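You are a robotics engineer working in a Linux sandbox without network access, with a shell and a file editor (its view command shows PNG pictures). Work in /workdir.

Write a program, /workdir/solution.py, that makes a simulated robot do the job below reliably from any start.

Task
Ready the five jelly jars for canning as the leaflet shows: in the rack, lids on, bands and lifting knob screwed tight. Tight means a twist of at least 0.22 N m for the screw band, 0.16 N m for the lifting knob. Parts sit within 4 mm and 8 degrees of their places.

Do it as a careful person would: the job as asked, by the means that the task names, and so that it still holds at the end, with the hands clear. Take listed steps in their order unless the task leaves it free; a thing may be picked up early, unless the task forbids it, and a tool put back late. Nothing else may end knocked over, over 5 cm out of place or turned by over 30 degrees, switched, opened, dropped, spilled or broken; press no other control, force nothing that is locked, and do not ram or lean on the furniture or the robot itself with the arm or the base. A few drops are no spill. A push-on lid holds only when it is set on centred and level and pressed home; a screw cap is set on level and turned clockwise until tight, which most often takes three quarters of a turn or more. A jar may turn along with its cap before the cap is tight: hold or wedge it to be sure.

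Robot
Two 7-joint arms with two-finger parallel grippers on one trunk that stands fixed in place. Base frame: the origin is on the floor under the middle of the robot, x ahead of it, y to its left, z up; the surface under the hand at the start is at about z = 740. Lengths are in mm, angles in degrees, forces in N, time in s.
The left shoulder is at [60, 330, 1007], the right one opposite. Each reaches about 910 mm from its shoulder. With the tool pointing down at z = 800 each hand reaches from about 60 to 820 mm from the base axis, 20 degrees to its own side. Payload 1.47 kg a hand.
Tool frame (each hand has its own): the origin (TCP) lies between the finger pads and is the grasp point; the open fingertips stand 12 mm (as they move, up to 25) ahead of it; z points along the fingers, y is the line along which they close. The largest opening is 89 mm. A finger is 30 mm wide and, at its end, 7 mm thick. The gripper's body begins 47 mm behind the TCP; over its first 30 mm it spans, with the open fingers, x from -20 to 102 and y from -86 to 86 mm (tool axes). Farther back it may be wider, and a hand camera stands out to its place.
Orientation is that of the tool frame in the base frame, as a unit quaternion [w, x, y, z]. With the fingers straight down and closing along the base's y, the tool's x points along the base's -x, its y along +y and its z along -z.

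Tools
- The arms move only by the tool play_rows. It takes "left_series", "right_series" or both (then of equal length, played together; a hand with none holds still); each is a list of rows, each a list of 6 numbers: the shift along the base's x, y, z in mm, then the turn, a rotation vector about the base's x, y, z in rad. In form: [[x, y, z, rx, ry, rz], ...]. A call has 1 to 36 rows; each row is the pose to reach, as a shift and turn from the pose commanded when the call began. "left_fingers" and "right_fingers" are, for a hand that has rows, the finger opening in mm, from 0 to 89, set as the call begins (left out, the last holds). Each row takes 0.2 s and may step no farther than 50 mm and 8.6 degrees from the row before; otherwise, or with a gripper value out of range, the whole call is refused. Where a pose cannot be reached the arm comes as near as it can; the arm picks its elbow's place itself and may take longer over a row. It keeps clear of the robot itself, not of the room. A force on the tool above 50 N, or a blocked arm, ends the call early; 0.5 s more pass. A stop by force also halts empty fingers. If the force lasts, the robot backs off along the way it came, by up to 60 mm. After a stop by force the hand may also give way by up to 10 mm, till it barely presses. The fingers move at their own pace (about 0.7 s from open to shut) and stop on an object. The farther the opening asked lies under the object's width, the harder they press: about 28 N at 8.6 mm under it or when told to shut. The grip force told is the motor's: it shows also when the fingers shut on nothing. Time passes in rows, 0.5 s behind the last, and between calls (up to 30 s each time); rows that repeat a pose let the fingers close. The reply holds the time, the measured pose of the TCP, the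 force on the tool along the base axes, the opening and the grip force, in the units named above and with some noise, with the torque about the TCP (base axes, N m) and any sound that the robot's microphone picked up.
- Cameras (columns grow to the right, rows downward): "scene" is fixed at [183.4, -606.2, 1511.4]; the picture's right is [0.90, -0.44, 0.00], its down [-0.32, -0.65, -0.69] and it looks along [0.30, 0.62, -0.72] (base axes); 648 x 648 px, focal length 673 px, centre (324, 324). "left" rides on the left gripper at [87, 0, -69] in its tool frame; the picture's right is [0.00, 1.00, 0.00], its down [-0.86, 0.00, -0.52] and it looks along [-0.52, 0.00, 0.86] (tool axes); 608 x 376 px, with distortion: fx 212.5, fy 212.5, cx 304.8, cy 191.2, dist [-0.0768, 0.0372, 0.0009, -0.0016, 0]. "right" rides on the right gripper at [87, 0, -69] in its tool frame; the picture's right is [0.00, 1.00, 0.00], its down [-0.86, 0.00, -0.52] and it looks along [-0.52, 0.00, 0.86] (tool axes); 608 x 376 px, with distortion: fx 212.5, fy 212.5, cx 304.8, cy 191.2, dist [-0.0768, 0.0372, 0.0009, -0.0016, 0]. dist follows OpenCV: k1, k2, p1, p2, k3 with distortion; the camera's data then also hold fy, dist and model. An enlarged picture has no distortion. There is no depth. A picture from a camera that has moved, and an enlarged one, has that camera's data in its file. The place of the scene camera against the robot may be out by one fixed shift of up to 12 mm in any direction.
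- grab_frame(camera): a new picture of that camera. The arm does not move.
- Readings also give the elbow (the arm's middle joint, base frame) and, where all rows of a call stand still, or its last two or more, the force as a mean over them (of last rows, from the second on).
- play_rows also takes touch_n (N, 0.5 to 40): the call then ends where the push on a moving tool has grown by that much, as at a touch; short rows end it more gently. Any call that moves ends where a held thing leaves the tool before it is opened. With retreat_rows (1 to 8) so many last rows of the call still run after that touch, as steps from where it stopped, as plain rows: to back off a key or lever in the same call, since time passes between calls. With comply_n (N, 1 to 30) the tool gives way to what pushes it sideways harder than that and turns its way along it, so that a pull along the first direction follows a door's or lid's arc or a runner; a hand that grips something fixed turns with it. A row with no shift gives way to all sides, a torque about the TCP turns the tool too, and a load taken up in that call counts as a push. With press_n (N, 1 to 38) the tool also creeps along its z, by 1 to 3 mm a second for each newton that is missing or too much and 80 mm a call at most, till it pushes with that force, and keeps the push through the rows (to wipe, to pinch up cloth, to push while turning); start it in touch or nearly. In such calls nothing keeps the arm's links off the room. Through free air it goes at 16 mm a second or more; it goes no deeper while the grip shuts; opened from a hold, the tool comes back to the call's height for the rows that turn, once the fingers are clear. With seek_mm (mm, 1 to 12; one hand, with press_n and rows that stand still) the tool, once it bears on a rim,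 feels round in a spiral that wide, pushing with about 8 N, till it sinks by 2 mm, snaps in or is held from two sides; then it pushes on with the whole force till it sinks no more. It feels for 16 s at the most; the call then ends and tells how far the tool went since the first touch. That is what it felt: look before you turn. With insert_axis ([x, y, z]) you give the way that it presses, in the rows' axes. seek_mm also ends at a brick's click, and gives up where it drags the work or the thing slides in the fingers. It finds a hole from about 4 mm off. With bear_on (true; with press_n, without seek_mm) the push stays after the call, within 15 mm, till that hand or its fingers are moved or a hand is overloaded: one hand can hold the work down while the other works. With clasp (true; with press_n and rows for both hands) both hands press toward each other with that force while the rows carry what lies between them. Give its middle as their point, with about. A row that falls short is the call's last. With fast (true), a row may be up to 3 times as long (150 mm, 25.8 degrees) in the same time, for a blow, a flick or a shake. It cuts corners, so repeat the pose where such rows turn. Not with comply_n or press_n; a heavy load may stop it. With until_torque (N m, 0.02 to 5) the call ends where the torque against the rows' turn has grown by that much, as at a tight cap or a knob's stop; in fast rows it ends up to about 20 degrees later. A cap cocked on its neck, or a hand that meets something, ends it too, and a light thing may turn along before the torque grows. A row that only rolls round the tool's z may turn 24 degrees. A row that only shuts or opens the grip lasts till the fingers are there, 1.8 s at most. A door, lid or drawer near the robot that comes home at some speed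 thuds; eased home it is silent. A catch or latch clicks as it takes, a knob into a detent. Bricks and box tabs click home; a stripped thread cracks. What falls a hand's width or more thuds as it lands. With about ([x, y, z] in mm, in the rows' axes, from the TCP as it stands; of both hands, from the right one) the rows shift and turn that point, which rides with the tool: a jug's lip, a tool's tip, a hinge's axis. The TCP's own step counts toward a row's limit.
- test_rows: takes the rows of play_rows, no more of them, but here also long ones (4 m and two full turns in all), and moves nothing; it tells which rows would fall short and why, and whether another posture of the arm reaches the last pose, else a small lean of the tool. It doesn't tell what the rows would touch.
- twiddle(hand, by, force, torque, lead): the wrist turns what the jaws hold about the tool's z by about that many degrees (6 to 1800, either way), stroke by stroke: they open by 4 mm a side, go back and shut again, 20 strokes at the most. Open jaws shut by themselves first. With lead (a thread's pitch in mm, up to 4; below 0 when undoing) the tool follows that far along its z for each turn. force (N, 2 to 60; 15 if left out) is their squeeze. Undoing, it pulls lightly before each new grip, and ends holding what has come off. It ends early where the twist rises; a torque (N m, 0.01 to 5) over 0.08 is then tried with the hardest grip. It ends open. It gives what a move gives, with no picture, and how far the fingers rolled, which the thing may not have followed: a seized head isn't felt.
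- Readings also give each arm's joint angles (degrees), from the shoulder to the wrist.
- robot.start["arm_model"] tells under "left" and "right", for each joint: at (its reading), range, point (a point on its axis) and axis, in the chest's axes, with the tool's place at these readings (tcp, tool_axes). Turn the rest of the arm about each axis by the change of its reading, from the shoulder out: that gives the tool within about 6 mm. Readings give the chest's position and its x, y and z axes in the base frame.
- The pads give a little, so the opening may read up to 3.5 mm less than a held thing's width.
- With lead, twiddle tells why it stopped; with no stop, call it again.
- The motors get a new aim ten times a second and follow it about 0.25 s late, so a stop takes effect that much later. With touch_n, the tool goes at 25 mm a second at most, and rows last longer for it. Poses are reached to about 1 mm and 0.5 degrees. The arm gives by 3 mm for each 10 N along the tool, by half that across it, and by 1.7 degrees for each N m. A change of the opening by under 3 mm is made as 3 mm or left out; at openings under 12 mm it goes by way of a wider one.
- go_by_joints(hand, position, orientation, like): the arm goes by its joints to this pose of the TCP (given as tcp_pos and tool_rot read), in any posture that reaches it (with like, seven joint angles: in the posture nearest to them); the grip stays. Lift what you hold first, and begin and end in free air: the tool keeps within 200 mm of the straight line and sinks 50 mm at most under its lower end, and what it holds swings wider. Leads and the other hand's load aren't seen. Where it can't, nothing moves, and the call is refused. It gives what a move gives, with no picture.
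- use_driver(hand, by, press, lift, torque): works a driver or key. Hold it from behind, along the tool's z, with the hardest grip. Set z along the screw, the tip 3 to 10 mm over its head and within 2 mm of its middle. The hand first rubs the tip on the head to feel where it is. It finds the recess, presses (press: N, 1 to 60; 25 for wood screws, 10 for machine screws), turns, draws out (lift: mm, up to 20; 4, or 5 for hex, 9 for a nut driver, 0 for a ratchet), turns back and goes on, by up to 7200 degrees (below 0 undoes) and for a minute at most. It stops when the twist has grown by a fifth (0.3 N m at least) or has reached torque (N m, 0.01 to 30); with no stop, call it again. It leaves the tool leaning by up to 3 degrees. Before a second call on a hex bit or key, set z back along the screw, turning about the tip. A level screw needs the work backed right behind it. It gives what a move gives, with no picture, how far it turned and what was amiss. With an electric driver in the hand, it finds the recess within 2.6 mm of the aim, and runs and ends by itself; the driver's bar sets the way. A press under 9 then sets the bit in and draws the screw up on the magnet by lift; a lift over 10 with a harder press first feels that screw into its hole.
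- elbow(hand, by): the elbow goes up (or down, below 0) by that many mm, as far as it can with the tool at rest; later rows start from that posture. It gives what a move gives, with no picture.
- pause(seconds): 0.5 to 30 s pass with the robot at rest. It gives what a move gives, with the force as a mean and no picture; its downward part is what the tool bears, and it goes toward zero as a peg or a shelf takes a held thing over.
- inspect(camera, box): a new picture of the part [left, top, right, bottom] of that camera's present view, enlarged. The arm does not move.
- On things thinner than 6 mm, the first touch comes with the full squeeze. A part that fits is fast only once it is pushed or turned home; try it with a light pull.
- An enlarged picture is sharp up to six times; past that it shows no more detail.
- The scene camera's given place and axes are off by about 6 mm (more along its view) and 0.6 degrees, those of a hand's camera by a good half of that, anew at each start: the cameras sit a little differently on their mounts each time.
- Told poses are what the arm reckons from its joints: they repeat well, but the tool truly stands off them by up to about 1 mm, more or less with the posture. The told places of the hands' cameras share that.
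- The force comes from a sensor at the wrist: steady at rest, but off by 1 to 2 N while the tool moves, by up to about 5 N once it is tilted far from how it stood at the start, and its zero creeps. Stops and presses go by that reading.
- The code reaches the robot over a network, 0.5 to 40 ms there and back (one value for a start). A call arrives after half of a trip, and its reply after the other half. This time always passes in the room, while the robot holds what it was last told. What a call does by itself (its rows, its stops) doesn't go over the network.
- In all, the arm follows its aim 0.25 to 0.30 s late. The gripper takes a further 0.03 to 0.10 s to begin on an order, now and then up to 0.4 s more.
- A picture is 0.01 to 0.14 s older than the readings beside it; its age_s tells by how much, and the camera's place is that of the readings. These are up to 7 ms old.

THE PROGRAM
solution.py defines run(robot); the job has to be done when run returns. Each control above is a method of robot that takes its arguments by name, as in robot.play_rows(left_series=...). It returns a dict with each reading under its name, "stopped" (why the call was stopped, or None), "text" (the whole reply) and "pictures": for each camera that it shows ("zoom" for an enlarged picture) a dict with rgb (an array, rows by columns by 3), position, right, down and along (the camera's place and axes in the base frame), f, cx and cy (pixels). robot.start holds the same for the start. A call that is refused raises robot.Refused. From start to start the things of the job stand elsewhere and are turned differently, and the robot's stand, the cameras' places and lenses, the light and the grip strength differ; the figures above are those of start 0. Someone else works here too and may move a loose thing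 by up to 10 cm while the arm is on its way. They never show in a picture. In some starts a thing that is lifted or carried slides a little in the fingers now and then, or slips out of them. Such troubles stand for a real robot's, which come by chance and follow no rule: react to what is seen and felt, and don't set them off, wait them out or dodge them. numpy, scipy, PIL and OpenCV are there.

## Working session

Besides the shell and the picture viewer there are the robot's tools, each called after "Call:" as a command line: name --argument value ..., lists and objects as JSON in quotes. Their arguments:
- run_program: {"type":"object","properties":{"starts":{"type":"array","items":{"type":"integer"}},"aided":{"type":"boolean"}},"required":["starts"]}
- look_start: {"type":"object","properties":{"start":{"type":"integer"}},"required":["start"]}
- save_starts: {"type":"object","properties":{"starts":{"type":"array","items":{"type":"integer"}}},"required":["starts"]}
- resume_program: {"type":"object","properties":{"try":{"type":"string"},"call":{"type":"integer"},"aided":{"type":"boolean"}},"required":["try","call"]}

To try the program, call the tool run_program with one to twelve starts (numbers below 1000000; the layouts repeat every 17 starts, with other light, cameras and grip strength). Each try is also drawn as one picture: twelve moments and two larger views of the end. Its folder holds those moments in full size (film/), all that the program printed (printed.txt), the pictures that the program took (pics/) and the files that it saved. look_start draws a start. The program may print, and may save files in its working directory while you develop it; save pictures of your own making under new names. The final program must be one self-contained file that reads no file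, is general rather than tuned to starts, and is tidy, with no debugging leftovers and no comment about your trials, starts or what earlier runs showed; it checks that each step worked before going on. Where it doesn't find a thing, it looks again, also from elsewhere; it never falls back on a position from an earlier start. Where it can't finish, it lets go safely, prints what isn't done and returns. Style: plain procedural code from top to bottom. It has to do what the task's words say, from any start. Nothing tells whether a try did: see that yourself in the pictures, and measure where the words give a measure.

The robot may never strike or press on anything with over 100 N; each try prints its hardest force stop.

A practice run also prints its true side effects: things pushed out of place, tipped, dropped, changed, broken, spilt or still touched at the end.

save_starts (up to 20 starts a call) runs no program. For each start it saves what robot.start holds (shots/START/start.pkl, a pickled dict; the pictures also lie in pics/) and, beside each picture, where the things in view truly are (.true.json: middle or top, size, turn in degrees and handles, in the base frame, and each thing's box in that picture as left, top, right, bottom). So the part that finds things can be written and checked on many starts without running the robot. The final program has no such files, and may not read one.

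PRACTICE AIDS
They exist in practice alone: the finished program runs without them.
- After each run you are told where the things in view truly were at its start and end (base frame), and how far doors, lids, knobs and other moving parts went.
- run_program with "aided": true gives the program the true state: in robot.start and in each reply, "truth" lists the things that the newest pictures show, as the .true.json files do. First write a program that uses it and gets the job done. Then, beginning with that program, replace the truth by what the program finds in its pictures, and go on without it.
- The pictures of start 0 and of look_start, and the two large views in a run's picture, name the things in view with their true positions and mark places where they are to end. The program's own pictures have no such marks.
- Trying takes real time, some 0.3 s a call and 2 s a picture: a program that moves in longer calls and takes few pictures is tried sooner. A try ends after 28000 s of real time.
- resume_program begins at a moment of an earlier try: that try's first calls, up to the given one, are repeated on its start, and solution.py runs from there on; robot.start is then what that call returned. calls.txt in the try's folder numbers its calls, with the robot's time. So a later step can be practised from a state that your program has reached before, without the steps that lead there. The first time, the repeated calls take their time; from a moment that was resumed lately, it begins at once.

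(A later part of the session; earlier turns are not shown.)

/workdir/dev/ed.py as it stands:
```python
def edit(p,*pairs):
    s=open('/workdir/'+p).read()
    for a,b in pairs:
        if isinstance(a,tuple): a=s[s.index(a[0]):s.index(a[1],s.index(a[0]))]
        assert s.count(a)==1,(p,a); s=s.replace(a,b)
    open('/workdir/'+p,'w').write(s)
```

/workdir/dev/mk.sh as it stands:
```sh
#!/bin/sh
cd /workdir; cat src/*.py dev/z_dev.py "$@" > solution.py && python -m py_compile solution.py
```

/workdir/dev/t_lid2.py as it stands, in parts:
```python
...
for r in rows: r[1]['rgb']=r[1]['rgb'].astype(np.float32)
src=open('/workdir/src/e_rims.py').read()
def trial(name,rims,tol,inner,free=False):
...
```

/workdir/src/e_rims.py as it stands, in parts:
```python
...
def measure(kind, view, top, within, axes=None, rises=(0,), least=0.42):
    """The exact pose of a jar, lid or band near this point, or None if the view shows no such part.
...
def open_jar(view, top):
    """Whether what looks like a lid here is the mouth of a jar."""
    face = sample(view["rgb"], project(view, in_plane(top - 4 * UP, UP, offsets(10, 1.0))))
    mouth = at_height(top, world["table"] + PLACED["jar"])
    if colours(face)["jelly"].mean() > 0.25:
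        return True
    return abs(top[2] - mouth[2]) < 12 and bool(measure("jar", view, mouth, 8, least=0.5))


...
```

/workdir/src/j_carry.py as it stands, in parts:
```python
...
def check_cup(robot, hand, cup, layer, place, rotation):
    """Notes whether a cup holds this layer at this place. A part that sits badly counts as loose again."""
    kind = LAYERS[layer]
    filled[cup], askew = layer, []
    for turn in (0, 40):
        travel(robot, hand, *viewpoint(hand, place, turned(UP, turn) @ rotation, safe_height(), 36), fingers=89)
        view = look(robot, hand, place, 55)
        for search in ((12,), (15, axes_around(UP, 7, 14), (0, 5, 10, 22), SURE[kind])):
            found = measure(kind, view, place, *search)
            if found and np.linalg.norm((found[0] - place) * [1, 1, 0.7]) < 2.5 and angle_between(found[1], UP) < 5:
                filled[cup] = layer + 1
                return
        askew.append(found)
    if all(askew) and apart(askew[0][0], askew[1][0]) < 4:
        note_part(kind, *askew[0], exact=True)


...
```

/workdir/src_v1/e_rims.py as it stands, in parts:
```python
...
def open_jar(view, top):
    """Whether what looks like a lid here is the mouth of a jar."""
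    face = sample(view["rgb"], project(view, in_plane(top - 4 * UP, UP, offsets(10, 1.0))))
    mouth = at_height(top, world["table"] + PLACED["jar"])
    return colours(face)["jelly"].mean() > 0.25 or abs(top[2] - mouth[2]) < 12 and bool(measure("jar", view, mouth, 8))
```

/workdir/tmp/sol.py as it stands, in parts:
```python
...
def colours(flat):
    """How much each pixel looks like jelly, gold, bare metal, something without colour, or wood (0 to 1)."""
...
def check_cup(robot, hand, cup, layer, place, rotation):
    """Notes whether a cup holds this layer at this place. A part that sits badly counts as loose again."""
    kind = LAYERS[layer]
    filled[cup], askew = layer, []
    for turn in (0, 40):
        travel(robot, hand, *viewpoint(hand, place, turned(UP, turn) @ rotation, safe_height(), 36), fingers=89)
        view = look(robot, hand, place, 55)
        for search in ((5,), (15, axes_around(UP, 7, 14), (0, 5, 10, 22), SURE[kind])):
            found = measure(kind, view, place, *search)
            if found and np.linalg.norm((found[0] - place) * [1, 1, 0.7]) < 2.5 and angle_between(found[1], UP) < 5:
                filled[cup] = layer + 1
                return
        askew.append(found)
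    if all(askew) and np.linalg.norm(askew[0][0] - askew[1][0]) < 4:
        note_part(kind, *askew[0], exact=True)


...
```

```bash
cd /workdir; grep -E "centre|closing|Mishap|lid . (level) q.* 8[12][0-9]\.|!!" runs/038_start41/log.txt | grep -v upturned | cut -c1-150
```

```text
[276|177]    lid r level q0.76 [705.9 -19.  820. ] d[ 3.6  3.7 -0. ] tilt 0.0 err [-2.1 -1.  -1.5] t6
[279|179]    lid r level q0.86 [707.9 -17.6 820. ] d[ 5.7  5.1 -0. ] tilt 0.0 err [-0.1  0.4 -1.5] t6
[279|179] centre lid 4 [4.8 5.4 0.7]
[297|185]    closing yaw -74 15
[308|190]    closing yaw 16 22
[324|195]    closing yaw -73 15
[337|201]    closing yaw 16 22
[338|203]    lid l level q0.95 [705.8 -21.7 820. ] d[ 3.5  1.  -0. ] tilt 0.0 err [-0.2  1.3 -1.5] t4
[340|205]    lid l level q1.00 [706.2 -22.4 820. ] d[ 3.9  0.3 -0. ] tilt 0.1 err [ 0.2  0.6 -1.5] t4
[340|205] centre lid 4 [3.2 0.8 0.2]
[353|210]    closing yaw -74 15
[364|215]    closing yaw 16 22
[375|220]    closing yaw -73 15
[386|225]    closing yaw 16 22
[388|227]    lid l level q1.00 [702.2 -22.9 819.9] d[-0.1 -0.2 -0.1] tilt 0.1 err [ 0.2  1.1 -0.6] t0
[421|249]    lid r level q0.87 [622.8   8.2 820. ] d[ 0.6  0.2 -0. ] tilt 0.1 err [-0.2 -0.8 -0.5] t0
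[447|269]    lid r level q0.42 NOT FOUND near [626.6  93.7 820. ]
[450|271]    lid r level q0.32 NOT FOUND near [626.6  93.7 820. ]
[450|271] centre lid 2 [-7.2 -3.  -0.6]
[468|277]    closing yaw -68 0
[478|281]    closing yaw 22 0
[488|285]    closing yaw -67 0
[499|289]    closing yaw 22 0
[500|291]    lid l level q0.96 [625.5  93.3 820. ] d[-1.1 -0.4 -0. ] tilt 0.1 err [-0.5  1.3 -0.5] t0
[546|325] Mishap: the lid does not go into its place.
[570|337]    lid l level q0.42 NOT FOUND near [756.8  45.7 820. ]
[573|339]    lid l level q0.91 NOT FOUND near [756.8  45.7 820. ]
[575|341]    lid l level q0.58 NOT FOUND near [710.2 117.7 820. ]
[577|343]    lid l level q0.59 NOT FOUND near [710.2 117.7 820. ]
[580|345]    lid l level q0.98 [625.5  94.  819.9] d[-1.8 -1.6 -0.1] tilt 0.1 err [-0.5  2.  -0.6] t0
[582|347]    lid l level q0.98 [622.9  10.3 819.9] d[ 0.2  0.4 -0.1] tilt 0.1 err [-0.1  1.3 -0.6] t0
[585|350]    lid l level q0.95 [701.9 -22.8 819.9] d[-0.8 -1.8 -0.1] tilt 0.1 err [-0.1  1.2 -0.6] t0
[633|385] Mishap: the lid does not go into its place.
[657|398]    lid l level q0.61 NOT FOUND near [756.9  45.5 820. ]
[660|400]    lid l level q0.59 NOT FOUND near [756.9  45.5 820. ]
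[663|402]    lid l level q0.59 NOT FOUND near [710.3 117.5 820. ]
[665|404]    lid l level q0.59 NOT FOUND near [710.3 117.5 820. ]
[668|406]    lid l level q0.96 [625.7  93.9 819.9] d[-1.7 -1.5 -0.1] tilt 0.1 err [-0.3  1.9 -0.6] t0
[670|408]    lid l level q0.96 [623.  10. 820.] d[ 0.2  0.4 -0. ] tilt 0.1 err [ 0.   1.  -0.5] t0
[672|410]    lid l level q0.97 [701.8 -22.9 820. ] d[-1.1 -1.7 -0. ] tilt 0.1 err [-0.2  1.1 -0.5] t0
[706|433]    lid r level q0.77 [761.2  44.4 820. ] d[ 4.2 -1.1 -0. ] tilt 0.0 err [ 0.2  0.4 -1.5] t4
[708|435]    lid r level q1.00 [761.   44.2 820. ] d[ 4.1 -1.3 -0. ] tilt 0.0 err [ 0.   0.2 -1.5] t4
[708|435] centre lid 0 [ 3.4 -1.6 -1.2]
[727|441]    closing yaw -52 22
[736|445]    closing yaw 23 22
[750|449]    closing yaw -52 22
[760|453]    closing yaw 23 22
[762|455]    lid l level q0.96 [756.2  44.7 819.9] d[-0.8 -0.8 -0.1] tilt 0.1 err [ 0.2  1.7 -0.6] t0
[808|489] Mishap: the lid does not go into its place.
[832|501]    lid l level q0.97 [755.7  45.  819.9] d[-1.2 -0.5 -0.1] tilt 0.1 err [-0.3  2.  -0.6] t0
[834|503]    lid l level q0.58 NOT FOUND near [710.3 117.5 820. ]
[838|505]    lid l level q0.55 NOT FOUND near [710.3 117.5 820. ]
[840|507]    lid l level q0.98 [625.6  93.7 819.9] d[-1.8 -1.8 -0.1] tilt 0.1 err [-0.4  1.7 -0.6] t0
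[843|509]    lid l level q0.97 [625.7  93.7 819.9] d[-1.7 -1.8 -0.1] tilt 0.1 err [-0.3  1.7 -0.6] t0
[845|511]    lid l level q1.00 [623.3  10.2 819.9] d[ 0.6  0.4 -0.1] tilt 0.1 err [ 0.3  1.2 -0.6] t0
[846|513]    lid l level q0.94 [701.7 -22.8 819.9] d[-1.  -1.7 -0.1] tilt 0.1 err [-0.3  1.2 -0.6] t0
[893|547] Mishap: the lid does not go into its place.
[916|559]    lid l level q0.97 [755.8  45.  819.9] d[-1.3 -0.5 -0.1] tilt 0.1 err [-0.2  2.  -0.6] t0
[918|561]    lid l level q0.60 NOT FOUND near [710.5 117.6 820. ]
[920|563]    lid l level q0.56 NOT FOUND near [710.5 117.6 820. ]
[923|565]    lid l level q0.98 [625.6  93.7 819.9] d[-2.  -1.8 -0.1] tilt 0.1 err [-0.4  1.7 -0.6] t0
[926|567]    lid l level q0.96 [625.7  93.5 819.9] d[-1.9 -2.  -0.1] tilt 0.1 err [-0.3  1.5 -0.6] t0
[928|569]    lid l level q0.99 [623.   10.3 819.9] d[ 0.1  0.5 -0.1] tilt 0.1 err [ 0.   1.3 -0.6] t0
[930|571]    lid l level q0.95 [701.7 -23.  819.9] d[-1.3 -1.9 -0.1] tilt 0.1 err [-0.3  1.  -0.6] t0
[930|571] centre lid 2 [-2.5 -1.7 -1.5]
[939|575]    closing yaw -68 0
[949|579]    closing yaw 22 0
[960|583]    closing yaw -67 0
[970|587]    closing yaw 22 0
[972|589]    lid l level q0.99 [627.1  95.5 820. ] d[-0.4  0.  -0. ] tilt 0.1 err [-0.9  0.5 -0.5] t0
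[1017|623] Mishap: the lid does not go into its place.
[1041|635]    lid l level q0.93 [755.6  44.9 820. ] d[-1.1 -0.3 -0. ] tilt 0.1 err [-0.4  1.9 -0.5] t0
[1042|637]    lid l level q0.62 NOT FOUND near [710.1 117.3 820. ]
[1045|639]    lid l level q0.60 NOT FOUND near [710.1 117.3 820. ]
[1048|641]    lid l level q0.97 [627.3  96.1 819.9] d[ 0.1  0.8 -0.1] tilt 0.1 err [-0.7  1.1 -0.6] t0
[1049|643]    lid l level q0.98 [622.9  10.2 819.9] d[ 0.4  0.6 -0.1] tilt 0.1 err [-0.1  1.2 -0.6] t0
[1051|645]    lid l level q0.96 [701.8 -22.8 819.9] d[-0.8 -1.4 -0.1] tilt 0.1 err [-0.2  1.2 -0.6] t0
[1084|667]    lid r level q0.51 [708.3 115.4 820. ] d[-1.8 -1.9  0. ] tilt 0.0 err [ 4.3  0.4 -2.5] t7
[1087|669]    lid r level q0.99 [703.1 114.5 820. ] d[-7.1 -2.7 -0. ] tilt 0.0 err [-0.9 -0.5 -2.5] t7
[1087|669] centre lid 1 [-7.  -2.9 -0.5]
[1104|675]    closing yaw -63 8
[1114|679]    closing yaw 27 8
[1124|683]    closing yaw -63 8
[1135|687]    closing yaw 27 8
[1136|689]    lid l level q0.99 [709.9 117.2 819.9] d[-0.3 -0.1 -0.1] tilt 0.1 err [-0.1  1.2 -0.6] t0
```

```bash
cd /workdir/dev; python - <<'P'
from ed import edit
edit('src/j_carry.py',('for search in ((5,), (15,','for search in ((12,), (15,'))
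edit('src/e_rims.py',('''    return colours(face)["jelly"].mean() > 0.25 or abs(top[2] - mouth[2]) < 12 and bool(measure("jar", view, mouth, 8))
''','''    if colours(face)["jelly"].mean() > 0.25:
        return True
    return abs(top[2] - mouth[2]) < 12 and bool(measure("jar", view, mouth, 8, least=0.5))
'''))
P
cd ..; awk 'length>120' src/*.py; dev/mk.sh
```

```text
(no output)
```

Call:
run_program --starts '[66,63,67,68,69,70,71,72,73,74,75,76]' --aided true

```text
start 66: the program ran to its end; ended at 262 s after 166 calls; force stops 0; side effects: none; picture: runs/039_start66/film.png
truly, at the start (base frame, mm): canner rack middle [560.0, 40.0, 799.0], turned -90.0 degrees; plum jelly jar middle [526.0, 406.0, 783.0], turned -90.0 degrees; flat jar lid middle [543.0, -161.0, 763.0], turned -95.0 degrees; plum jelly jar middle [526.0, 318.0, 783.0], turned -90.0 degrees; flat jar lid middle [536.0, -249.0, 763.0], turned -95.0 degrees; plum jelly jar middle [616.0, 397.0, 783.0], turned -110.0 degrees; flat jar lid middle [528.0, -337.0, 763.0], turned -95.0 degrees; plum jelly jar middle [510.0, 239.0, 783.0], turned -55.0 degrees; flat jar lid middle [631.0, -169.0, 763.0], turned -95.0 degrees; plum jelly jar middle [678.0, 215.0, 779.0], turned -29.0 degrees; flat jar lid middle [623.0, -256.0, 763.0], turned -95.0 degrees; screw band middle [401.0, -131.0, 752.0], turned 31.0 degrees; screw band middle [399.0, 8.0, 748.0], turned -138.0 degrees; screw band middle [623.0, -376.0, 755.0], turned -68.0 degrees; screw band middle [378.0, 258.0, 752.0], turned 66.0 degrees; screw band middle [396.0, 116.0, 748.0], turned 169.0 degrees
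truly, at the end (base frame, mm): canner rack middle [560.0, 40.0, 799.0], turned -90.0 degrees; plum jelly jar middle [502.0, 83.0, 782.0], turned -69.0 degrees; flat jar lid middle [584.0, 109.0, 818.0], turned -87.0 degrees; plum jelly jar middle [634.0, 40.0, 782.0], turned -71.0 degrees; flat jar lid middle [536.0, -249.0, 763.0], turned -95.0 degrees; plum jelly jar middle [583.0, -30.0, 782.0], turned -121.0 degrees; flat jar lid middle [528.0, -337.0, 763.0], turned -95.0 degrees; plum jelly jar middle [502.0, -3.0, 782.0], turned -5.0 degrees; flat jar lid middle [631.0, -169.0, 763.0], turned -95.0 degrees; plum jelly jar middle [583.0, 110.0, 782.0], turned -55.0 degrees; flat jar lid middle [623.0, -256.0, 763.0], turned -95.0 degrees; screw band middle [401.0, -131.0, 752.0], turned 31.0 degrees; screw band middle [399.0, 8.0, 748.0], turned -138.0 degrees; screw band middle [623.0, -376.0, 755.0], turned -68.0 degrees; screw band middle [378.0, 258.0, 752.0], turned 66.0 degrees; screw band middle [396.0, 116.0, 748.0], turned 169.0 degrees
[262|166] asure("jar", view, mouth, 8, least=0.5))
                                                ~~~~~~~^^^^^^^^^^^^^^^^^^^^^^^^^^^^^^^^^^
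  File "solution.py", line 1717, in outer
    if before: before(*a, **k)
               ~~~~~~^^^^^^^^^
TypeError: <lambda>() got an unexpected keyword argument 'least'

start 63: the program ran to its end; ended at 273 s after 172 calls; force stops 0; side effects: none; picture: runs/039_start63/film.png
truly, at the start (base frame, mm): canner rack middle [560.0, 90.0, 799.0], turned -90.0 degrees; plum jelly jar middle [564.0, 447.0, 783.0], turned -97.0 degrees; flat jar lid middle [530.0, -92.0, 763.0], turned -90.0 degrees; plum jelly jar middle [554.0, 359.0, 783.0], turned -97.0 degrees; flat jar lid middle [530.0, -180.0, 763.0], turned -90.0 degrees; plum jelly jar middle [403.0, 39.0, 776.0], turned 82.0 degrees; flat jar lid middle [530.0, -268.0, 763.0], turned -90.0 degrees; plum jelly jar middle [659.0, 451.0, 783.0], turned 20.0 degrees; flat jar lid middle [618.0, -92.0, 763.0], turned -90.0 degrees; plum jelly jar middle [649.0, 352.0, 783.0], turned -66.0 degrees; flat jar lid middle [618.0, -180.0, 763.0], turned -90.0 degrees; screw band middle [718.0, -113.0, 748.0], turned 8.0 degrees; screw band middle [415.0, -357.0, 748.0], turned -99.0 degrees; screw band middle [541.0, -376.0, 748.0], turned 114.0 degrees; screw band middle [390.0, 136.0, 748.0], turned -74.0 degrees; screw band middle [461.0, 390.0, 755.0], turned 73.0 degrees
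truly, at the end (base frame, mm): canner rack middle [560.0, 90.0, 799.0], turned -90.0 degrees; plum jelly jar middle [633.0, 90.0, 782.0], turned -72.0 degrees; flat jar lid middle [530.0, -92.0, 763.0], turned -90.0 degrees; plum jelly jar middle [583.0, 22.0, 782.0], turned -176.0 degrees; flat jar lid middle [530.0, -180.0, 763.0], turned -90.0 degrees; plum jelly jar middle [502.0, 48.0, 782.0], turned 90.0 degrees; flat jar lid middle [530.0, -268.0, 763.0], turned -90.0 degrees; plum jelly jar middle [583.0, 159.0, 782.0], turned 21.0 degrees; flat jar lid middle [583.0, 23.0, 818.0], turned -19.0 degrees; plum jelly jar middle [500.0, 133.0, 782.0], turned -137.0 degrees; flat jar lid middle [618.0, -180.0, 763.0], turned -90.0 degrees; screw band middle [718.0, -113.0, 748.0], turned 8.0 degrees; screw band middle [415.0, -357.0, 748.0], turned -99.0 degrees; screw band middle [541.0, -376.0, 748.0], turned 114.0 degrees; screw band middle [390.0, 136.0, 748.0], turned -74.0 degrees; screw band middle [461.0, 390.0, 755.0], turned 73.0 degrees
[273|172] asure("jar", view, mouth, 8, least=0.5))
                                                ~~~~~~~^^^^^^^^^^^^^^^^^^^^^^^^^^^^^^^^^^
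  File "solution.py", line 1717, in outer
    if before: before(*a, **k)
               ~~~~~~^^^^^^^^^
TypeError: <lambda>() got an unexpected keyword argument 'least'

start 67: the program ran to its end; ended at 258 s after 166 calls; force stops 0; side effects: none; picture: runs/039_start67/film.png
truly, at the start (base frame, mm): canner rack middle [654.0, 133.0, 799.0], turned -94.0 degrees; plum jelly jar middle [640.0, 483.0, 783.0], turned -92.0 degrees; flat jar lid middle [629.0, -39.0, 763.0], turned -89.0 degrees; plum jelly jar middle [637.0, 395.0, 783.0], turned -92.0 degrees; flat jar lid middle [631.0, -127.0, 763.0], turned -89.0 degrees; plum jelly jar middle [745.0, 316.0, 783.0], turned 175.0 degrees; flat jar lid middle [632.0, -215.0, 763.0], turned -89.0 degrees; plum jelly jar middle [531.0, 574.0, 776.0], turned 81.0 degrees; flat jar lid middle [717.0, -38.0, 763.0], turned -89.0 degrees; plum jelly jar middle [497.0, 455.0, 781.0], turned 112.0 degrees; flat jar lid middle [719.0, -126.0, 763.0], turned -89.0 degrees; screw band middle [656.0, -311.0, 748.0], turned -2.0 degrees; screw band middle [543.0, -129.0, 755.0], turned 91.0 degrees; screw band middle [529.0, -334.0, 748.0], turned -146.0 degrees; screw band middle [677.0, 607.0, 748.0], turned 152.0 degrees; screw band middle [546.0, 372.0, 755.0], turned 6.0 degrees
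truly, at the end (base frame, mm): canner rack middle [654.0, 133.0, 799.0], turned -94.0 degrees; plum jelly jar middle [594.0, 93.0, 782.0], turned -145.0 degrees; flat jar lid middle [681.0, 201.0, 818.0], turned -128.0 degrees; plum jelly jar middle [599.0, 181.0, 782.0], turned -144.0 degrees; flat jar lid middle [631.0, -127.0, 763.0], turned -89.0 degrees; plum jelly jar middle [728.0, 128.0, 782.0], turned 175.0 degrees; flat jar lid middle [632.0, -215.0, 763.0], turned -89.0 degrees; plum jelly jar middle [672.0, 63.0, 782.0], turned 30.0 degrees; flat jar lid middle [717.0, -38.0, 763.0], turned -89.0 degrees; plum jelly jar middle [682.0, 201.0, 782.0], turned 115.0 degrees; flat jar lid middle [719.0, -126.0, 763.0], turned -89.0 degrees; screw band middle [656.0, -311.0, 748.0], turned -2.0 degrees; screw band middle [543.0, -129.0, 755.0], turned 91.0 degrees; screw band middle [529.0, -334.0, 748.0], turned -146.0 degrees; screw band middle [677.0, 607.0, 748.0], turned 152.0 degrees; screw band middle [546.0, 372.0, 755.0], turned 6.0 degrees
[258|166] asure("jar", view, mouth, 8, least=0.5))
                                                ~~~~~~~^^^^^^^^^^^^^^^^^^^^^^^^^^^^^^^^^^
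  File "solution.py", line 1717, in outer
    if before: before(*a, **k)
               ~~~~~~^^^^^^^^^
TypeError: <lambda>() got an unexpected keyword argument 'least'

start 68: the program ran to its end; ended at 334 s after 222 calls; force stops 0; side effects: none; picture: runs/039_start68/film.png
truly, at the start (base frame, mm): canner rack middle [521.0, 86.0, 799.0], turned -86.0 degrees; plum jelly jar middle [480.0, 448.0, 783.0], turned -90.0 degrees; flat jar lid middle [458.0, -108.0, 763.0], turned -90.0 degrees; plum jelly jar middle [480.0, 360.0, 783.0], turned -90.0 degrees; flat jar lid middle [458.0, -196.0, 763.0], turned -90.0 degrees; plum jelly jar middle [581.0, 426.0, 783.0], turned 162.0 degrees; flat jar lid middle [457.0, -284.0, 763.0], turned -90.0 degrees; plum jelly jar middle [473.0, 548.0, 776.0], turned -71.0 degrees; flat jar lid middle [546.0, -109.0, 763.0], turned -90.0 degrees; plum jelly jar middle [499.0, 270.0, 783.0], turned 16.0 degrees; flat jar lid middle [546.0, -197.0, 763.0], turned -90.0 degrees; screw band middle [651.0, -92.0, 748.0], turned 67.0 degrees; screw band middle [360.0, -112.0, 755.0], turned 140.0 degrees; screw band middle [355.0, -323.0, 754.0], turned 26.0 degrees; screw band middle [361.0, 393.0, 755.0], turned -92.0 degrees; screw band middle [343.0, 153.0, 748.0], turned -121.0 degrees
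truly, at the end (base frame, mm): canner rack middle [521.0, 86.0, 799.0], turned -86.0 degrees; plum jelly jar middle [549.0, 18.0, 782.0], turned 145.0 degrees; flat jar lid middle [458.0, -108.0, 763.0], turned -90.0 degrees; plum jelly jar middle [467.0, 38.0, 782.0], turned -55.0 degrees; flat jar lid middle [458.0, -196.0, 763.0], turned -90.0 degrees; plum jelly jar middle [595.0, 91.0, 782.0], turned 127.0 degrees; flat jar lid middle [457.0, -284.0, 763.0], turned -90.0 degrees; plum jelly jar middle [540.0, 156.0, 782.0], turned -85.0 degrees; flat jar lid middle [596.0, 91.0, 818.0], turned -43.0 degrees; plum jelly jar middle [460.0, 124.0, 782.0], turned 26.0 degrees; flat jar lid middle [546.0, -197.0, 763.0], turned -90.0 degrees; screw band middle [651.0, -92.0, 748.0], turned 67.0 degrees; screw band middle [360.0, -112.0, 755.0], turned 140.0 degrees; screw band middle [355.0, -323.0, 754.0], turned 26.0 degrees; screw band middle [361.0, 393.0, 755.0], turned -92.0 degrees; screw band middle [343.0, 153.0, 748.0], turned -121.0 degrees
[81|54] Mishap: the left hand was stopped on its way.
[334|222] asure("jar", view, mouth, 8, least=0.5))
                                                ~~~~~~~^^^^^^^^^^^^^^^^^^^^^^^^^^^^^^^^^^
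  File "solution.py", line 1717, in outer
    if before: before(*a, **k)
               ~~~~~~^^^^^^^^^
TypeError: <lambda>() got an unexpected keyword argument 'least'

start 69: the program ran to its end; ended at 365 s after 253 calls; force stops 0; side effects: none; picture: runs/039_start69/film.png
truly, at the start (base frame, mm): canner rack middle [697.0, 36.0, 799.0], turned -89.0 degrees; plum jelly jar middle [680.0, 398.0, 783.0], turned -90.0 degrees; flat jar lid middle [695.0, -129.0, 763.0], turned -90.0 degrees; plum jelly jar middle [680.0, 310.0, 783.0], turned -90.0 degrees; flat jar lid middle [696.0, -217.0, 763.0], turned -90.0 degrees; plum jelly jar middle [744.0, 207.0, 783.0], turned 92.0 degrees; flat jar lid middle [696.0, -305.0, 763.0], turned -90.0 degrees; plum jelly jar middle [858.0, 196.0, 776.0], turned 23.0 degrees; flat jar lid middle [783.0, -129.0, 763.0], turned -90.0 degrees; plum jelly jar middle [537.0, 391.0, 780.0], turned -127.0 degrees; flat jar lid middle [784.0, -217.0, 763.0], turned -90.0 degrees; screw band middle [606.0, -155.0, 755.0], turned -89.0 degrees; screw band middle [549.0, -237.0, 752.0], turned -154.0 degrees; screw band middle [592.0, -401.0, 748.0], turned 10.0 degrees; screw band middle [661.0, 523.0, 748.0], turned -32.0 degrees; screw band middle [528.0, 204.0, 752.0], turned 163.0 degrees
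truly, at the end (base frame, mm): canner rack middle [678.0, 35.0, 799.0], turned -89.0 degrees; plum jelly jar middle [699.0, 105.0, 782.0], turned -90.0 degrees; flat jar lid middle [650.0, 39.0, 758.0], turned -18.0 degrees; plum jelly jar middle [621.0, -9.0, 782.0], turned -134.0 degrees; flat jar lid middle [696.0, -217.0, 763.0], turned -90.0 degrees; plum jelly jar middle [751.0, 38.0, 782.0], turned 78.0 degrees; flat jar lid middle [619.0, 77.0, 818.0], turned -57.0 degrees; plum jelly jar middle [703.0, -34.0, 782.0], turned 49.0 degrees; flat jar lid middle [783.0, -129.0, 763.0], turned -90.0 degrees; plum jelly jar middle [619.0, 77.0, 782.0], turned -144.0 degrees; flat jar lid middle [784.0, -217.0, 763.0], turned -90.0 degrees; screw band middle [606.0, -155.0, 755.0], turned -89.0 degrees; screw band middle [549.0, -237.0, 752.0], turned -154.0 degrees; screw band middle [592.0, -401.0, 748.0], turned 10.0 degrees; screw band middle [661.0, 523.0, 748.0], turned -32.0 degrees; screw band middle [528.0, 204.0, 752.0], turned 163.0 degrees
[266|166] Mishap: the right hand was stopped on its way.
[365|253] asure("jar", view, mouth, 8, least=0.5))
                                                ~~~~~~~^^^^^^^^^^^^^^^^^^^^^^^^^^^^^^^^^^
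  File "solution.py", line 1717, in outer
    if before: before(*a, **k)
               ~~~~~~^^^^^^^^^
TypeError: <lambda>() got an unexpected keyword argument 'least'

start 70: the program ran to its end; ended at 278 s after 173 calls; force stops 0; side effects: none; picture: runs/039_start70/film.png
truly, at the start (base frame, mm): canner rack middle [610.0, -10.0, 799.0], turned -90.0 degrees; plum jelly jar middle [580.0, 348.0, 783.0], turned -90.0 degrees; flat jar lid middle [589.0, -191.0, 763.0], turned -88.0 degrees; plum jelly jar middle [580.0, 260.0, 783.0], turned -90.0 degrees; flat jar lid middle [592.0, -279.0, 763.0], turned -88.0 degrees; plum jelly jar middle [458.0, -67.0, 776.0], turned -179.0 degrees; flat jar lid middle [594.0, -367.0, 763.0], turned -88.0 degrees; plum jelly jar middle [473.0, 469.0, 776.0], turned -59.0 degrees; flat jar lid middle [677.0, -188.0, 763.0], turned -88.0 degrees; plum jelly jar middle [656.0, 478.0, 776.0], turned -101.0 degrees; flat jar lid middle [680.0, -276.0, 763.0], turned -88.0 degrees; screw band middle [436.0, -152.0, 751.0], turned 138.0 degrees; screw band middle [504.0, -282.0, 755.0], turned 92.0 degrees; screw band middle [536.0, -493.0, 748.0], turned 15.0 degrees; screw band middle [675.0, 180.0, 755.0], turned 155.0 degrees; screw band middle [437.0, 183.0, 752.0], turned -53.0 degrees
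truly, at the end (base frame, mm): canner rack middle [610.0, -10.0, 799.0], turned -90.0 degrees; plum jelly jar middle [683.0, -10.0, 782.0], turned -121.0 degrees; flat jar lid middle [589.0, -191.0, 763.0], turned -88.0 degrees; plum jelly jar middle [633.0, 59.0, 782.0], turned -108.0 degrees; flat jar lid middle [592.0, -279.0, 763.0], turned -88.0 degrees; plum jelly jar middle [634.0, -79.0, 782.0], turned -159.0 degrees; flat jar lid middle [594.0, -367.0, 763.0], turned -88.0 degrees; plum jelly jar middle [551.0, 33.0, 782.0], turned -94.0 degrees; flat jar lid middle [552.0, -53.0, 818.0], turned -86.0 degrees; plum jelly jar middle [552.0, -53.0, 782.0], turned -78.0 degrees; flat jar lid middle [680.0, -276.0, 763.0], turned -88.0 degrees; screw band middle [436.0, -152.0, 751.0], turned 138.0 degrees; screw band middle [504.0, -282.0, 755.0], turned 92.0 degrees; screw band middle [536.0, -493.0, 748.0], turned 15.0 degrees; screw band middle [675.0, 180.0, 755.0], turned 155.0 degrees; screw band middle [437.0, 183.0, 752.0], turned -53.0 degrees
[278|173] asure("jar", view, mouth, 8, least=0.5))
                                                ~~~~~~~^^^^^^^^^^^^^^^^^^^^^^^^^^^^^^^^^^
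  File "solution.py", line 1717, in outer
    if before: before(*a, **k)
               ~~~~~~^^^^^^^^^
TypeError: <lambda>() got an unexpected keyword argument 'least'

start 71: the program ran to its end; ended at 257 s after 167 calls; force stops 0; side effects: none; picture: runs/039_start71/film.png
truly, at the start (base frame, mm): canner rack middle [613.0, 81.0, 799.0], turned -93.0 degrees; plum jelly jar middle [580.0, 448.0, 783.0], turned -90.0 degrees; flat jar lid middle [586.0, -122.0, 763.0], turned -87.0 degrees; plum jelly jar middle [580.0, 360.0, 783.0], turned -90.0 degrees; flat jar lid middle [591.0, -210.0, 763.0], turned -87.0 degrees; plum jelly jar middle [758.0, 317.0, 776.0], turned 41.0 degrees; flat jar lid middle [596.0, -298.0, 763.0], turned -87.0 degrees; plum jelly jar middle [701.0, 419.0, 783.0], turned -180.0 degrees; flat jar lid middle [674.0, -118.0, 763.0], turned -87.0 degrees; plum jelly jar middle [590.0, 273.0, 783.0], turned -61.0 degrees; flat jar lid middle [679.0, -205.0, 763.0], turned -87.0 degrees; screw band middle [499.0, -127.0, 755.0], turned 93.0 degrees; screw band middle [481.0, -265.0, 755.0], turned -158.0 degrees; screw band middle [456.0, -365.0, 751.0], turned -149.0 degrees; screw band middle [602.0, 593.0, 748.0], turned 18.0 degrees; screw band middle [471.0, 361.0, 755.0], turned 86.0 degrees
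truly, at the end (base frame, mm): canner rack middle [613.0, 81.0, 799.0], turned -93.0 degrees; plum jelly jar middle [556.0, 127.0, 782.0], turned -141.0 degrees; flat jar lid middle [640.0, 149.0, 818.0], turned -154.0 degrees; plum jelly jar middle [640.0, 149.0, 782.0], turned 159.0 degrees; flat jar lid middle [591.0, -210.0, 763.0], turned -87.0 degrees; plum jelly jar middle [552.0, 41.0, 782.0], turned 71.0 degrees; flat jar lid middle [596.0, -298.0, 763.0], turned -87.0 degrees; plum jelly jar middle [633.0, 11.0, 782.0], turned 84.0 degrees; flat jar lid middle [674.0, -118.0, 763.0], turned -87.0 degrees; plum jelly jar middle [687.0, 77.0, 782.0], turned -47.0 degrees; flat jar lid middle [679.0, -205.0, 763.0], turned -87.0 degrees; screw band middle [499.0, -127.0, 755.0], turned 93.0 degrees; screw band middle [481.0, -265.0, 755.0], turned -158.0 degrees; screw band middle [456.0, -365.0, 751.0], turned -149.0 degrees; screw band middle [602.0, 593.0, 748.0], turned 18.0 degrees; screw band middle [471.0, 361.0, 755.0], turned 86.0 degrees
[257|167] asure("jar", view, mouth, 8, least=0.5))
                                                ~~~~~~~^^^^^^^^^^^^^^^^^^^^^^^^^^^^^^^^^^
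  File "solution.py", line 1717, in outer
    if before: before(*a, **k)
               ~~~~~~^^^^^^^^^
TypeError: <lambda>() got an unexpected keyword argument 'least'

start 72: the program ran to its end; ended at 263 s after 167 calls; force stops 0; side effects: none; picture: runs/039_start72/film.png
truly, at the start (base frame, mm): canner rack middle [560.0, 40.0, 799.0], turned -90.0 degrees; plum jelly jar middle [530.0, 398.0, 783.0], turned -90.0 degrees; flat jar lid middle [547.0, -146.0, 763.0], turned -100.0 degrees; plum jelly jar middle [530.0, 310.0, 783.0], turned -90.0 degrees; flat jar lid middle [531.0, -233.0, 763.0], turned -100.0 degrees; plum jelly jar middle [541.0, 491.0, 776.0], turned -43.0 degrees; flat jar lid middle [515.0, -319.0, 763.0], turned -100.0 degrees; plum jelly jar middle [420.0, 337.0, 783.0], turned 50.0 degrees; flat jar lid middle [633.0, -162.0, 763.0], turned -100.0 degrees; plum jelly jar middle [649.0, 200.0, 783.0], turned 153.0 degrees; flat jar lid middle [617.0, -249.0, 763.0], turned -100.0 degrees; screw band middle [406.0, -23.0, 748.0], turned -179.0 degrees; screw band middle [384.0, -206.0, 752.0], turned 46.0 degrees; screw band middle [588.0, -368.0, 755.0], turned 77.0 degrees; screw band middle [554.0, 212.0, 755.0], turned -60.0 degrees; screw band middle [674.0, 350.0, 752.0], turned 51.0 degrees
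truly, at the end (base frame, mm): canner rack middle [560.0, 40.0, 799.0], turned -90.0 degrees; plum jelly jar middle [501.0, -3.0, 782.0], turned -135.0 degrees; flat jar lid middle [584.0, 110.0, 818.0], turned -94.0 degrees; plum jelly jar middle [584.0, 110.0, 782.0], turned -81.0 degrees; flat jar lid middle [531.0, -233.0, 763.0], turned -100.0 degrees; plum jelly jar middle [501.0, 83.0, 782.0], turned -121.0 degrees; flat jar lid middle [515.0, -319.0, 763.0], turned -100.0 degrees; plum jelly jar middle [583.0, -30.0, 782.0], turned 44.0 degrees; flat jar lid middle [633.0, -162.0, 763.0], turned -100.0 degrees; plum jelly jar middle [633.0, 39.0, 782.0], turned 138.0 degrees; flat jar lid middle [617.0, -249.0, 763.0], turned -100.0 degrees; screw band middle [406.0, -23.0, 748.0], turned -179.0 degrees; screw band middle [384.0, -206.0, 752.0], turned 46.0 degrees; screw band middle [588.0, -368.0, 755.0], turned 77.0 degrees; screw band middle [554.0, 212.0, 755.0], turned -60.0 degrees; screw band middle [674.0, 350.0, 752.0], turned 51.0 degrees
[263|167] asure("jar", view, mouth, 8, least=0.5))
                                                ~~~~~~~^^^^^^^^^^^^^^^^^^^^^^^^^^^^^^^^^^
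  File "solution.py", line 1717, in outer
    if before: before(*a, **k)
               ~~~~~~^^^^^^^^^
TypeError: <lambda>() got an unexpected keyword argument 'least'

start 73: the program ran to its end; ended at 258 s after 167 calls; force stops 0; side effects: none; picture: runs/039_start73/film.png
truly, at the start (base frame, mm): canner rack middle [562.0, 49.0, 799.0], turned -90.0 degrees; plum jelly jar middle [530.0, 401.0, 783.0], turned -92.0 degrees; flat jar lid middle [549.0, -132.0, 763.0], turned -94.0 degrees; plum jelly jar middle [527.0, 313.0, 783.0], turned -92.0 degrees; flat jar lid middle [542.0, -219.0, 763.0], turned -94.0 degrees; plum jelly jar middle [406.0, 138.0, 776.0], turned 179.0 degrees; flat jar lid middle [535.0, -307.0, 763.0], turned -94.0 degrees; plum jelly jar middle [722.0, 374.0, 776.0], turned -135.0 degrees; flat jar lid middle [636.0, -138.0, 763.0], turned -94.0 degrees; plum jelly jar middle [678.0, 218.0, 779.0], turned 114.0 degrees; flat jar lid middle [630.0, -226.0, 763.0], turned -94.0 degrees; screw band middle [398.0, -12.0, 748.0], turned -121.0 degrees; screw band middle [532.0, -448.0, 748.0], turned 175.0 degrees; screw band middle [454.0, -225.0, 755.0], turned -109.0 degrees; screw band middle [421.0, 333.0, 755.0], turned -93.0 degrees; screw band middle [544.0, 214.0, 755.0], turned 23.0 degrees
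truly, at the end (base frame, mm): canner rack middle [562.0, 49.0, 799.0], turned -90.0 degrees; plum jelly jar middle [636.0, 48.0, 782.0], turned -157.0 degrees; flat jar lid middle [636.0, 48.0, 818.0], turned -50.0 degrees; plum jelly jar middle [587.0, 118.0, 782.0], turned 158.0 degrees; flat jar lid middle [542.0, -219.0, 763.0], turned -94.0 degrees; plum jelly jar middle [503.0, 7.0, 782.0], turned -167.0 degrees; flat jar lid middle [535.0, -307.0, 763.0], turned -94.0 degrees; plum jelly jar middle [504.0, 92.0, 782.0], turned 163.0 degrees; flat jar lid middle [636.0, -138.0, 763.0], turned -94.0 degrees; plum jelly jar middle [584.0, -21.0, 782.0], turned 91.0 degrees; flat jar lid middle [630.0, -226.0, 763.0], turned -94.0 degrees; screw band middle [398.0, -12.0, 748.0], turned -121.0 degrees; screw band middle [532.0, -448.0, 748.0], turned 175.0 degrees; screw band middle [454.0, -225.0, 755.0], turned -109.0 degrees; screw band middle [421.0, 333.0, 755.0], turned -93.0 degrees; screw band middle [544.0, 214.0, 755.0], turned 23.0 degrees
[258|167] asure("jar", view, mouth, 8, least=0.5))
                                                ~~~~~~~^^^^^^^^^^^^^^^^^^^^^^^^^^^^^^^^^^
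  File "solution.py", line 1717, in outer
    if before: before(*a, **k)
               ~~~~~~^^^^^^^^^
TypeError: <lambda>() got an unexpected keyword argument 'least'

start 74: the program ran to its end; ended at 323 s after 216 calls; force stops 0; side effects: none; picture: runs/039_start74/film.png
truly, at the start (base frame, mm): canner rack middle [710.0, 148.0, 799.0], turned -92.0 degrees; plum jelly jar middle [680.0, 498.0, 783.0], turned -90.0 degrees; flat jar lid middle [655.0, -25.0, 763.0], turned -88.0 degrees; plum jelly jar middle [680.0, 410.0, 783.0], turned -90.0 degrees; flat jar lid middle [658.0, -112.0, 763.0], turned -88.0 degrees; plum jelly jar middle [590.0, 383.0, 783.0], turned -180.0 degrees; flat jar lid middle [662.0, -200.0, 763.0], turned -88.0 degrees; plum jelly jar middle [683.0, 631.0, 776.0], turned -95.0 degrees; flat jar lid middle [742.0, -21.0, 763.0], turned -88.0 degrees; plum jelly jar middle [697.0, 314.0, 783.0], turned 120.0 degrees; flat jar lid middle [746.0, -109.0, 763.0], turned -88.0 degrees; screw band middle [616.0, -321.0, 748.0], turned 72.0 degrees; screw band middle [529.0, 104.0, 748.0], turned 159.0 degrees; screw band middle [576.0, -32.0, 755.0], turned 22.0 degrees; screw band middle [585.0, 478.0, 755.0], turned -34.0 degrees; screw band middle [539.0, 296.0, 752.0], turned 6.0 degrees
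truly, at the end (base frame, mm): canner rack middle [710.0, 148.0, 799.0], turned -92.0 degrees; plum jelly jar middle [649.0, 108.0, 782.0], turned -81.0 degrees; flat jar lid middle [735.0, 216.0, 818.0], turned -96.0 degrees; plum jelly jar middle [784.0, 145.0, 782.0], turned -131.0 degrees; flat jar lid middle [658.0, -112.0, 763.0], turned -88.0 degrees; plum jelly jar middle [729.0, 78.0, 782.0], turned 139.0 degrees; flat jar lid middle [662.0, -200.0, 763.0], turned -88.0 degrees; plum jelly jar middle [735.0, 216.0, 782.0], turned -101.0 degrees; flat jar lid middle [742.0, -21.0, 763.0], turned -88.0 degrees; plum jelly jar middle [653.0, 194.0, 782.0], turned 124.0 degrees; flat jar lid middle [746.0, -109.0, 763.0], turned -88.0 degrees; screw band middle [616.0, -321.0, 748.0], turned 72.0 degrees; screw band middle [529.0, 104.0, 748.0], turned 159.0 degrees; screw band middle [576.0, -32.0, 755.0], turned 22.0 degrees; screw band middle [585.0, 478.0, 755.0], turned -34.0 degrees; screw band middle [539.0, 296.0, 752.0], turned 6.0 degrees
[220|137] Mishap: the left hand was stopped on its way.
[322|216] asure("jar", view, mouth, 8, least=0.5))
                                                ~~~~~~~^^^^^^^^^^^^^^^^^^^^^^^^^^^^^^^^^^
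  File "solution.py", line 1717, in outer
    if before: before(*a, **k)
               ~~~~~~^^^^^^^^^
TypeError: <lambda>() got an unexpected keyword argument 'least'

start 75: the program ran to its end; ended at 350 s after 232 calls; force stops 0; side effects: none; picture: runs/039_start75/film.png
truly, at the start (base frame, mm): canner rack middle [696.0, 47.0, 799.0], turned -93.0 degrees; plum jelly jar middle [701.0, 406.0, 783.0], turned -95.0 degrees; flat jar lid middle [704.0, -145.0, 763.0], turned -92.0 degrees; plum jelly jar middle [693.0, 319.0, 783.0], turned -95.0 degrees; flat jar lid middle [701.0, -233.0, 763.0], turned -92.0 degrees; plum jelly jar middle [678.0, 245.0, 783.0], turned 162.0 degrees; flat jar lid middle [698.0, -321.0, 763.0], turned -92.0 degrees; plum jelly jar middle [778.0, 260.0, 783.0], turned 160.0 degrees; flat jar lid middle [792.0, -148.0, 763.0], turned -92.0 degrees; plum jelly jar middle [534.0, 130.0, 776.0], turned -168.0 degrees; flat jar lid middle [789.0, -236.0, 763.0], turned -92.0 degrees; screw band middle [628.0, -120.0, 755.0], turned 26.0 degrees; screw band middle [613.0, -230.0, 755.0], turned 88.0 degrees; screw band middle [578.0, -328.0, 755.0], turned -156.0 degrees; screw band middle [801.0, 442.0, 754.0], turned -33.0 degrees; screw band middle [615.0, 337.0, 755.0], turned 17.0 degrees
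truly, at the end (base frame, mm): canner rack middle [683.0, 47.0, 799.0], turned -93.0 degrees; plum jelly jar middle [627.0, 93.0, 782.0], turned -139.0 degrees; flat jar lid middle [704.0, -145.0, 763.0], turned -92.0 degrees; plum jelly jar middle [710.0, 116.0, 782.0], turned -70.0 degrees; flat jar lid middle [703.0, -21.0, 818.0], turned -45.0 degrees; plum jelly jar middle [623.0, 7.0, 782.0], turned 35.0 degrees; flat jar lid middle [698.0, -321.0, 763.0], turned -92.0 degrees; plum jelly jar middle [757.0, 45.0, 782.0], turned 144.0 degrees; flat jar lid middle [792.0, -148.0, 763.0], turned -92.0 degrees; plum jelly jar middle [703.0, -22.0, 782.0], turned 173.0 degrees; flat jar lid middle [789.0, -236.0, 763.0], turned -92.0 degrees; screw band middle [628.0, -120.0, 755.0], turned 26.0 degrees; screw band middle [613.0, -230.0, 755.0], turned 88.0 degrees; screw band middle [578.0, -328.0, 755.0], turned -156.0 degrees; screw band middle [801.0, 442.0, 754.0], turned -33.0 degrees; screw band middle [615.0, 337.0, 755.0], turned 17.0 degrees
[94|63] Mishap: the left hand was stopped on its way.
[350|232] asure("jar", view, mouth, 8, least=0.5))
                                                ~~~~~~~^^^^^^^^^^^^^^^^^^^^^^^^^^^^^^^^^^
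  File "solution.py", line 1717, in outer
    if before: before(*a, **k)
               ~~~~~~^^^^^^^^^
TypeError: <lambda>() got an unexpected keyword argument 'least'

start 76: the program ran to its end; ended at 265 s after 170 calls; force stops 0; side effects: none; picture: runs/039_start76/film.png
truly, at the start (base frame, mm): canner rack middle [660.0, 40.0, 799.0], turned -90.0 degrees; plum jelly jar middle [630.0, 398.0, 783.0], turned -90.0 degrees; flat jar lid middle [641.0, -173.0, 763.0], turned -90.0 degrees; plum jelly jar middle [630.0, 310.0, 783.0], turned -90.0 degrees; flat jar lid middle [641.0, -261.0, 763.0], turned -90.0 degrees; plum jelly jar middle [770.0, 352.0, 781.0], turned 125.0 degrees; flat jar lid middle [642.0, -349.0, 763.0], turned -90.0 degrees; plum jelly jar middle [652.0, 521.0, 776.0], turned -26.0 degrees; flat jar lid middle [729.0, -172.0, 763.0], turned -90.0 degrees; plum jelly jar middle [674.0, 210.0, 783.0], turned -34.0 degrees; flat jar lid middle [729.0, -260.0, 763.0], turned -90.0 degrees; screw band middle [553.0, -173.0, 755.0], turned 90.0 degrees; screw band middle [533.0, -258.0, 755.0], turned 8.0 degrees; screw band middle [496.0, -63.0, 748.0], turned 10.0 degrees; screw band middle [499.0, 130.0, 748.0], turned -165.0 degrees; screw band middle [491.0, 224.0, 753.0], turned 125.0 degrees
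truly, at the end (base frame, mm): canner rack middle [660.0, 40.0, 799.0], turned -90.0 degrees; plum jelly jar middle [683.0, 108.0, 782.0], turned -42.0 degrees; flat jar lid middle [602.0, -3.0, 818.0], turned -59.0 degrees; plum jelly jar middle [683.0, -30.0, 782.0], turned -118.0 degrees; flat jar lid middle [641.0, -261.0, 763.0], turned -90.0 degrees; plum jelly jar middle [734.0, 39.0, 782.0], turned 88.0 degrees; flat jar lid middle [642.0, -349.0, 763.0], turned -90.0 degrees; plum jelly jar middle [602.0, -3.0, 782.0], turned -135.0 degrees; flat jar lid middle [729.0, -172.0, 763.0], turned -90.0 degrees; plum jelly jar middle [601.0, 82.0, 782.0], turned -33.0 degrees; flat jar lid middle [729.0, -260.0, 763.0], turned -90.0 degrees; screw band middle [553.0, -173.0, 755.0], turned 90.0 degrees; screw band middle [533.0, -258.0, 755.0], turned 8.0 degrees; screw band middle [496.0, -63.0, 748.0], turned 10.0 degrees; screw band middle [499.0, 130.0, 748.0], turned -165.0 degrees; screw band middle [491.0, 224.0, 753.0], turned 125.0 degrees
[265|170] asure("jar", view, mouth, 8, least=0.5))
                                                ~~~~~~~^^^^^^^^^^^^^^^^^^^^^^^^^^^^^^^^^^
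  File "solution.py", line 1717, in outer
    if before: before(*a, **k)
               ~~~~~~^^^^^^^^^
TypeError: <lambda>() got an unexpected keyword argument 'least'
```

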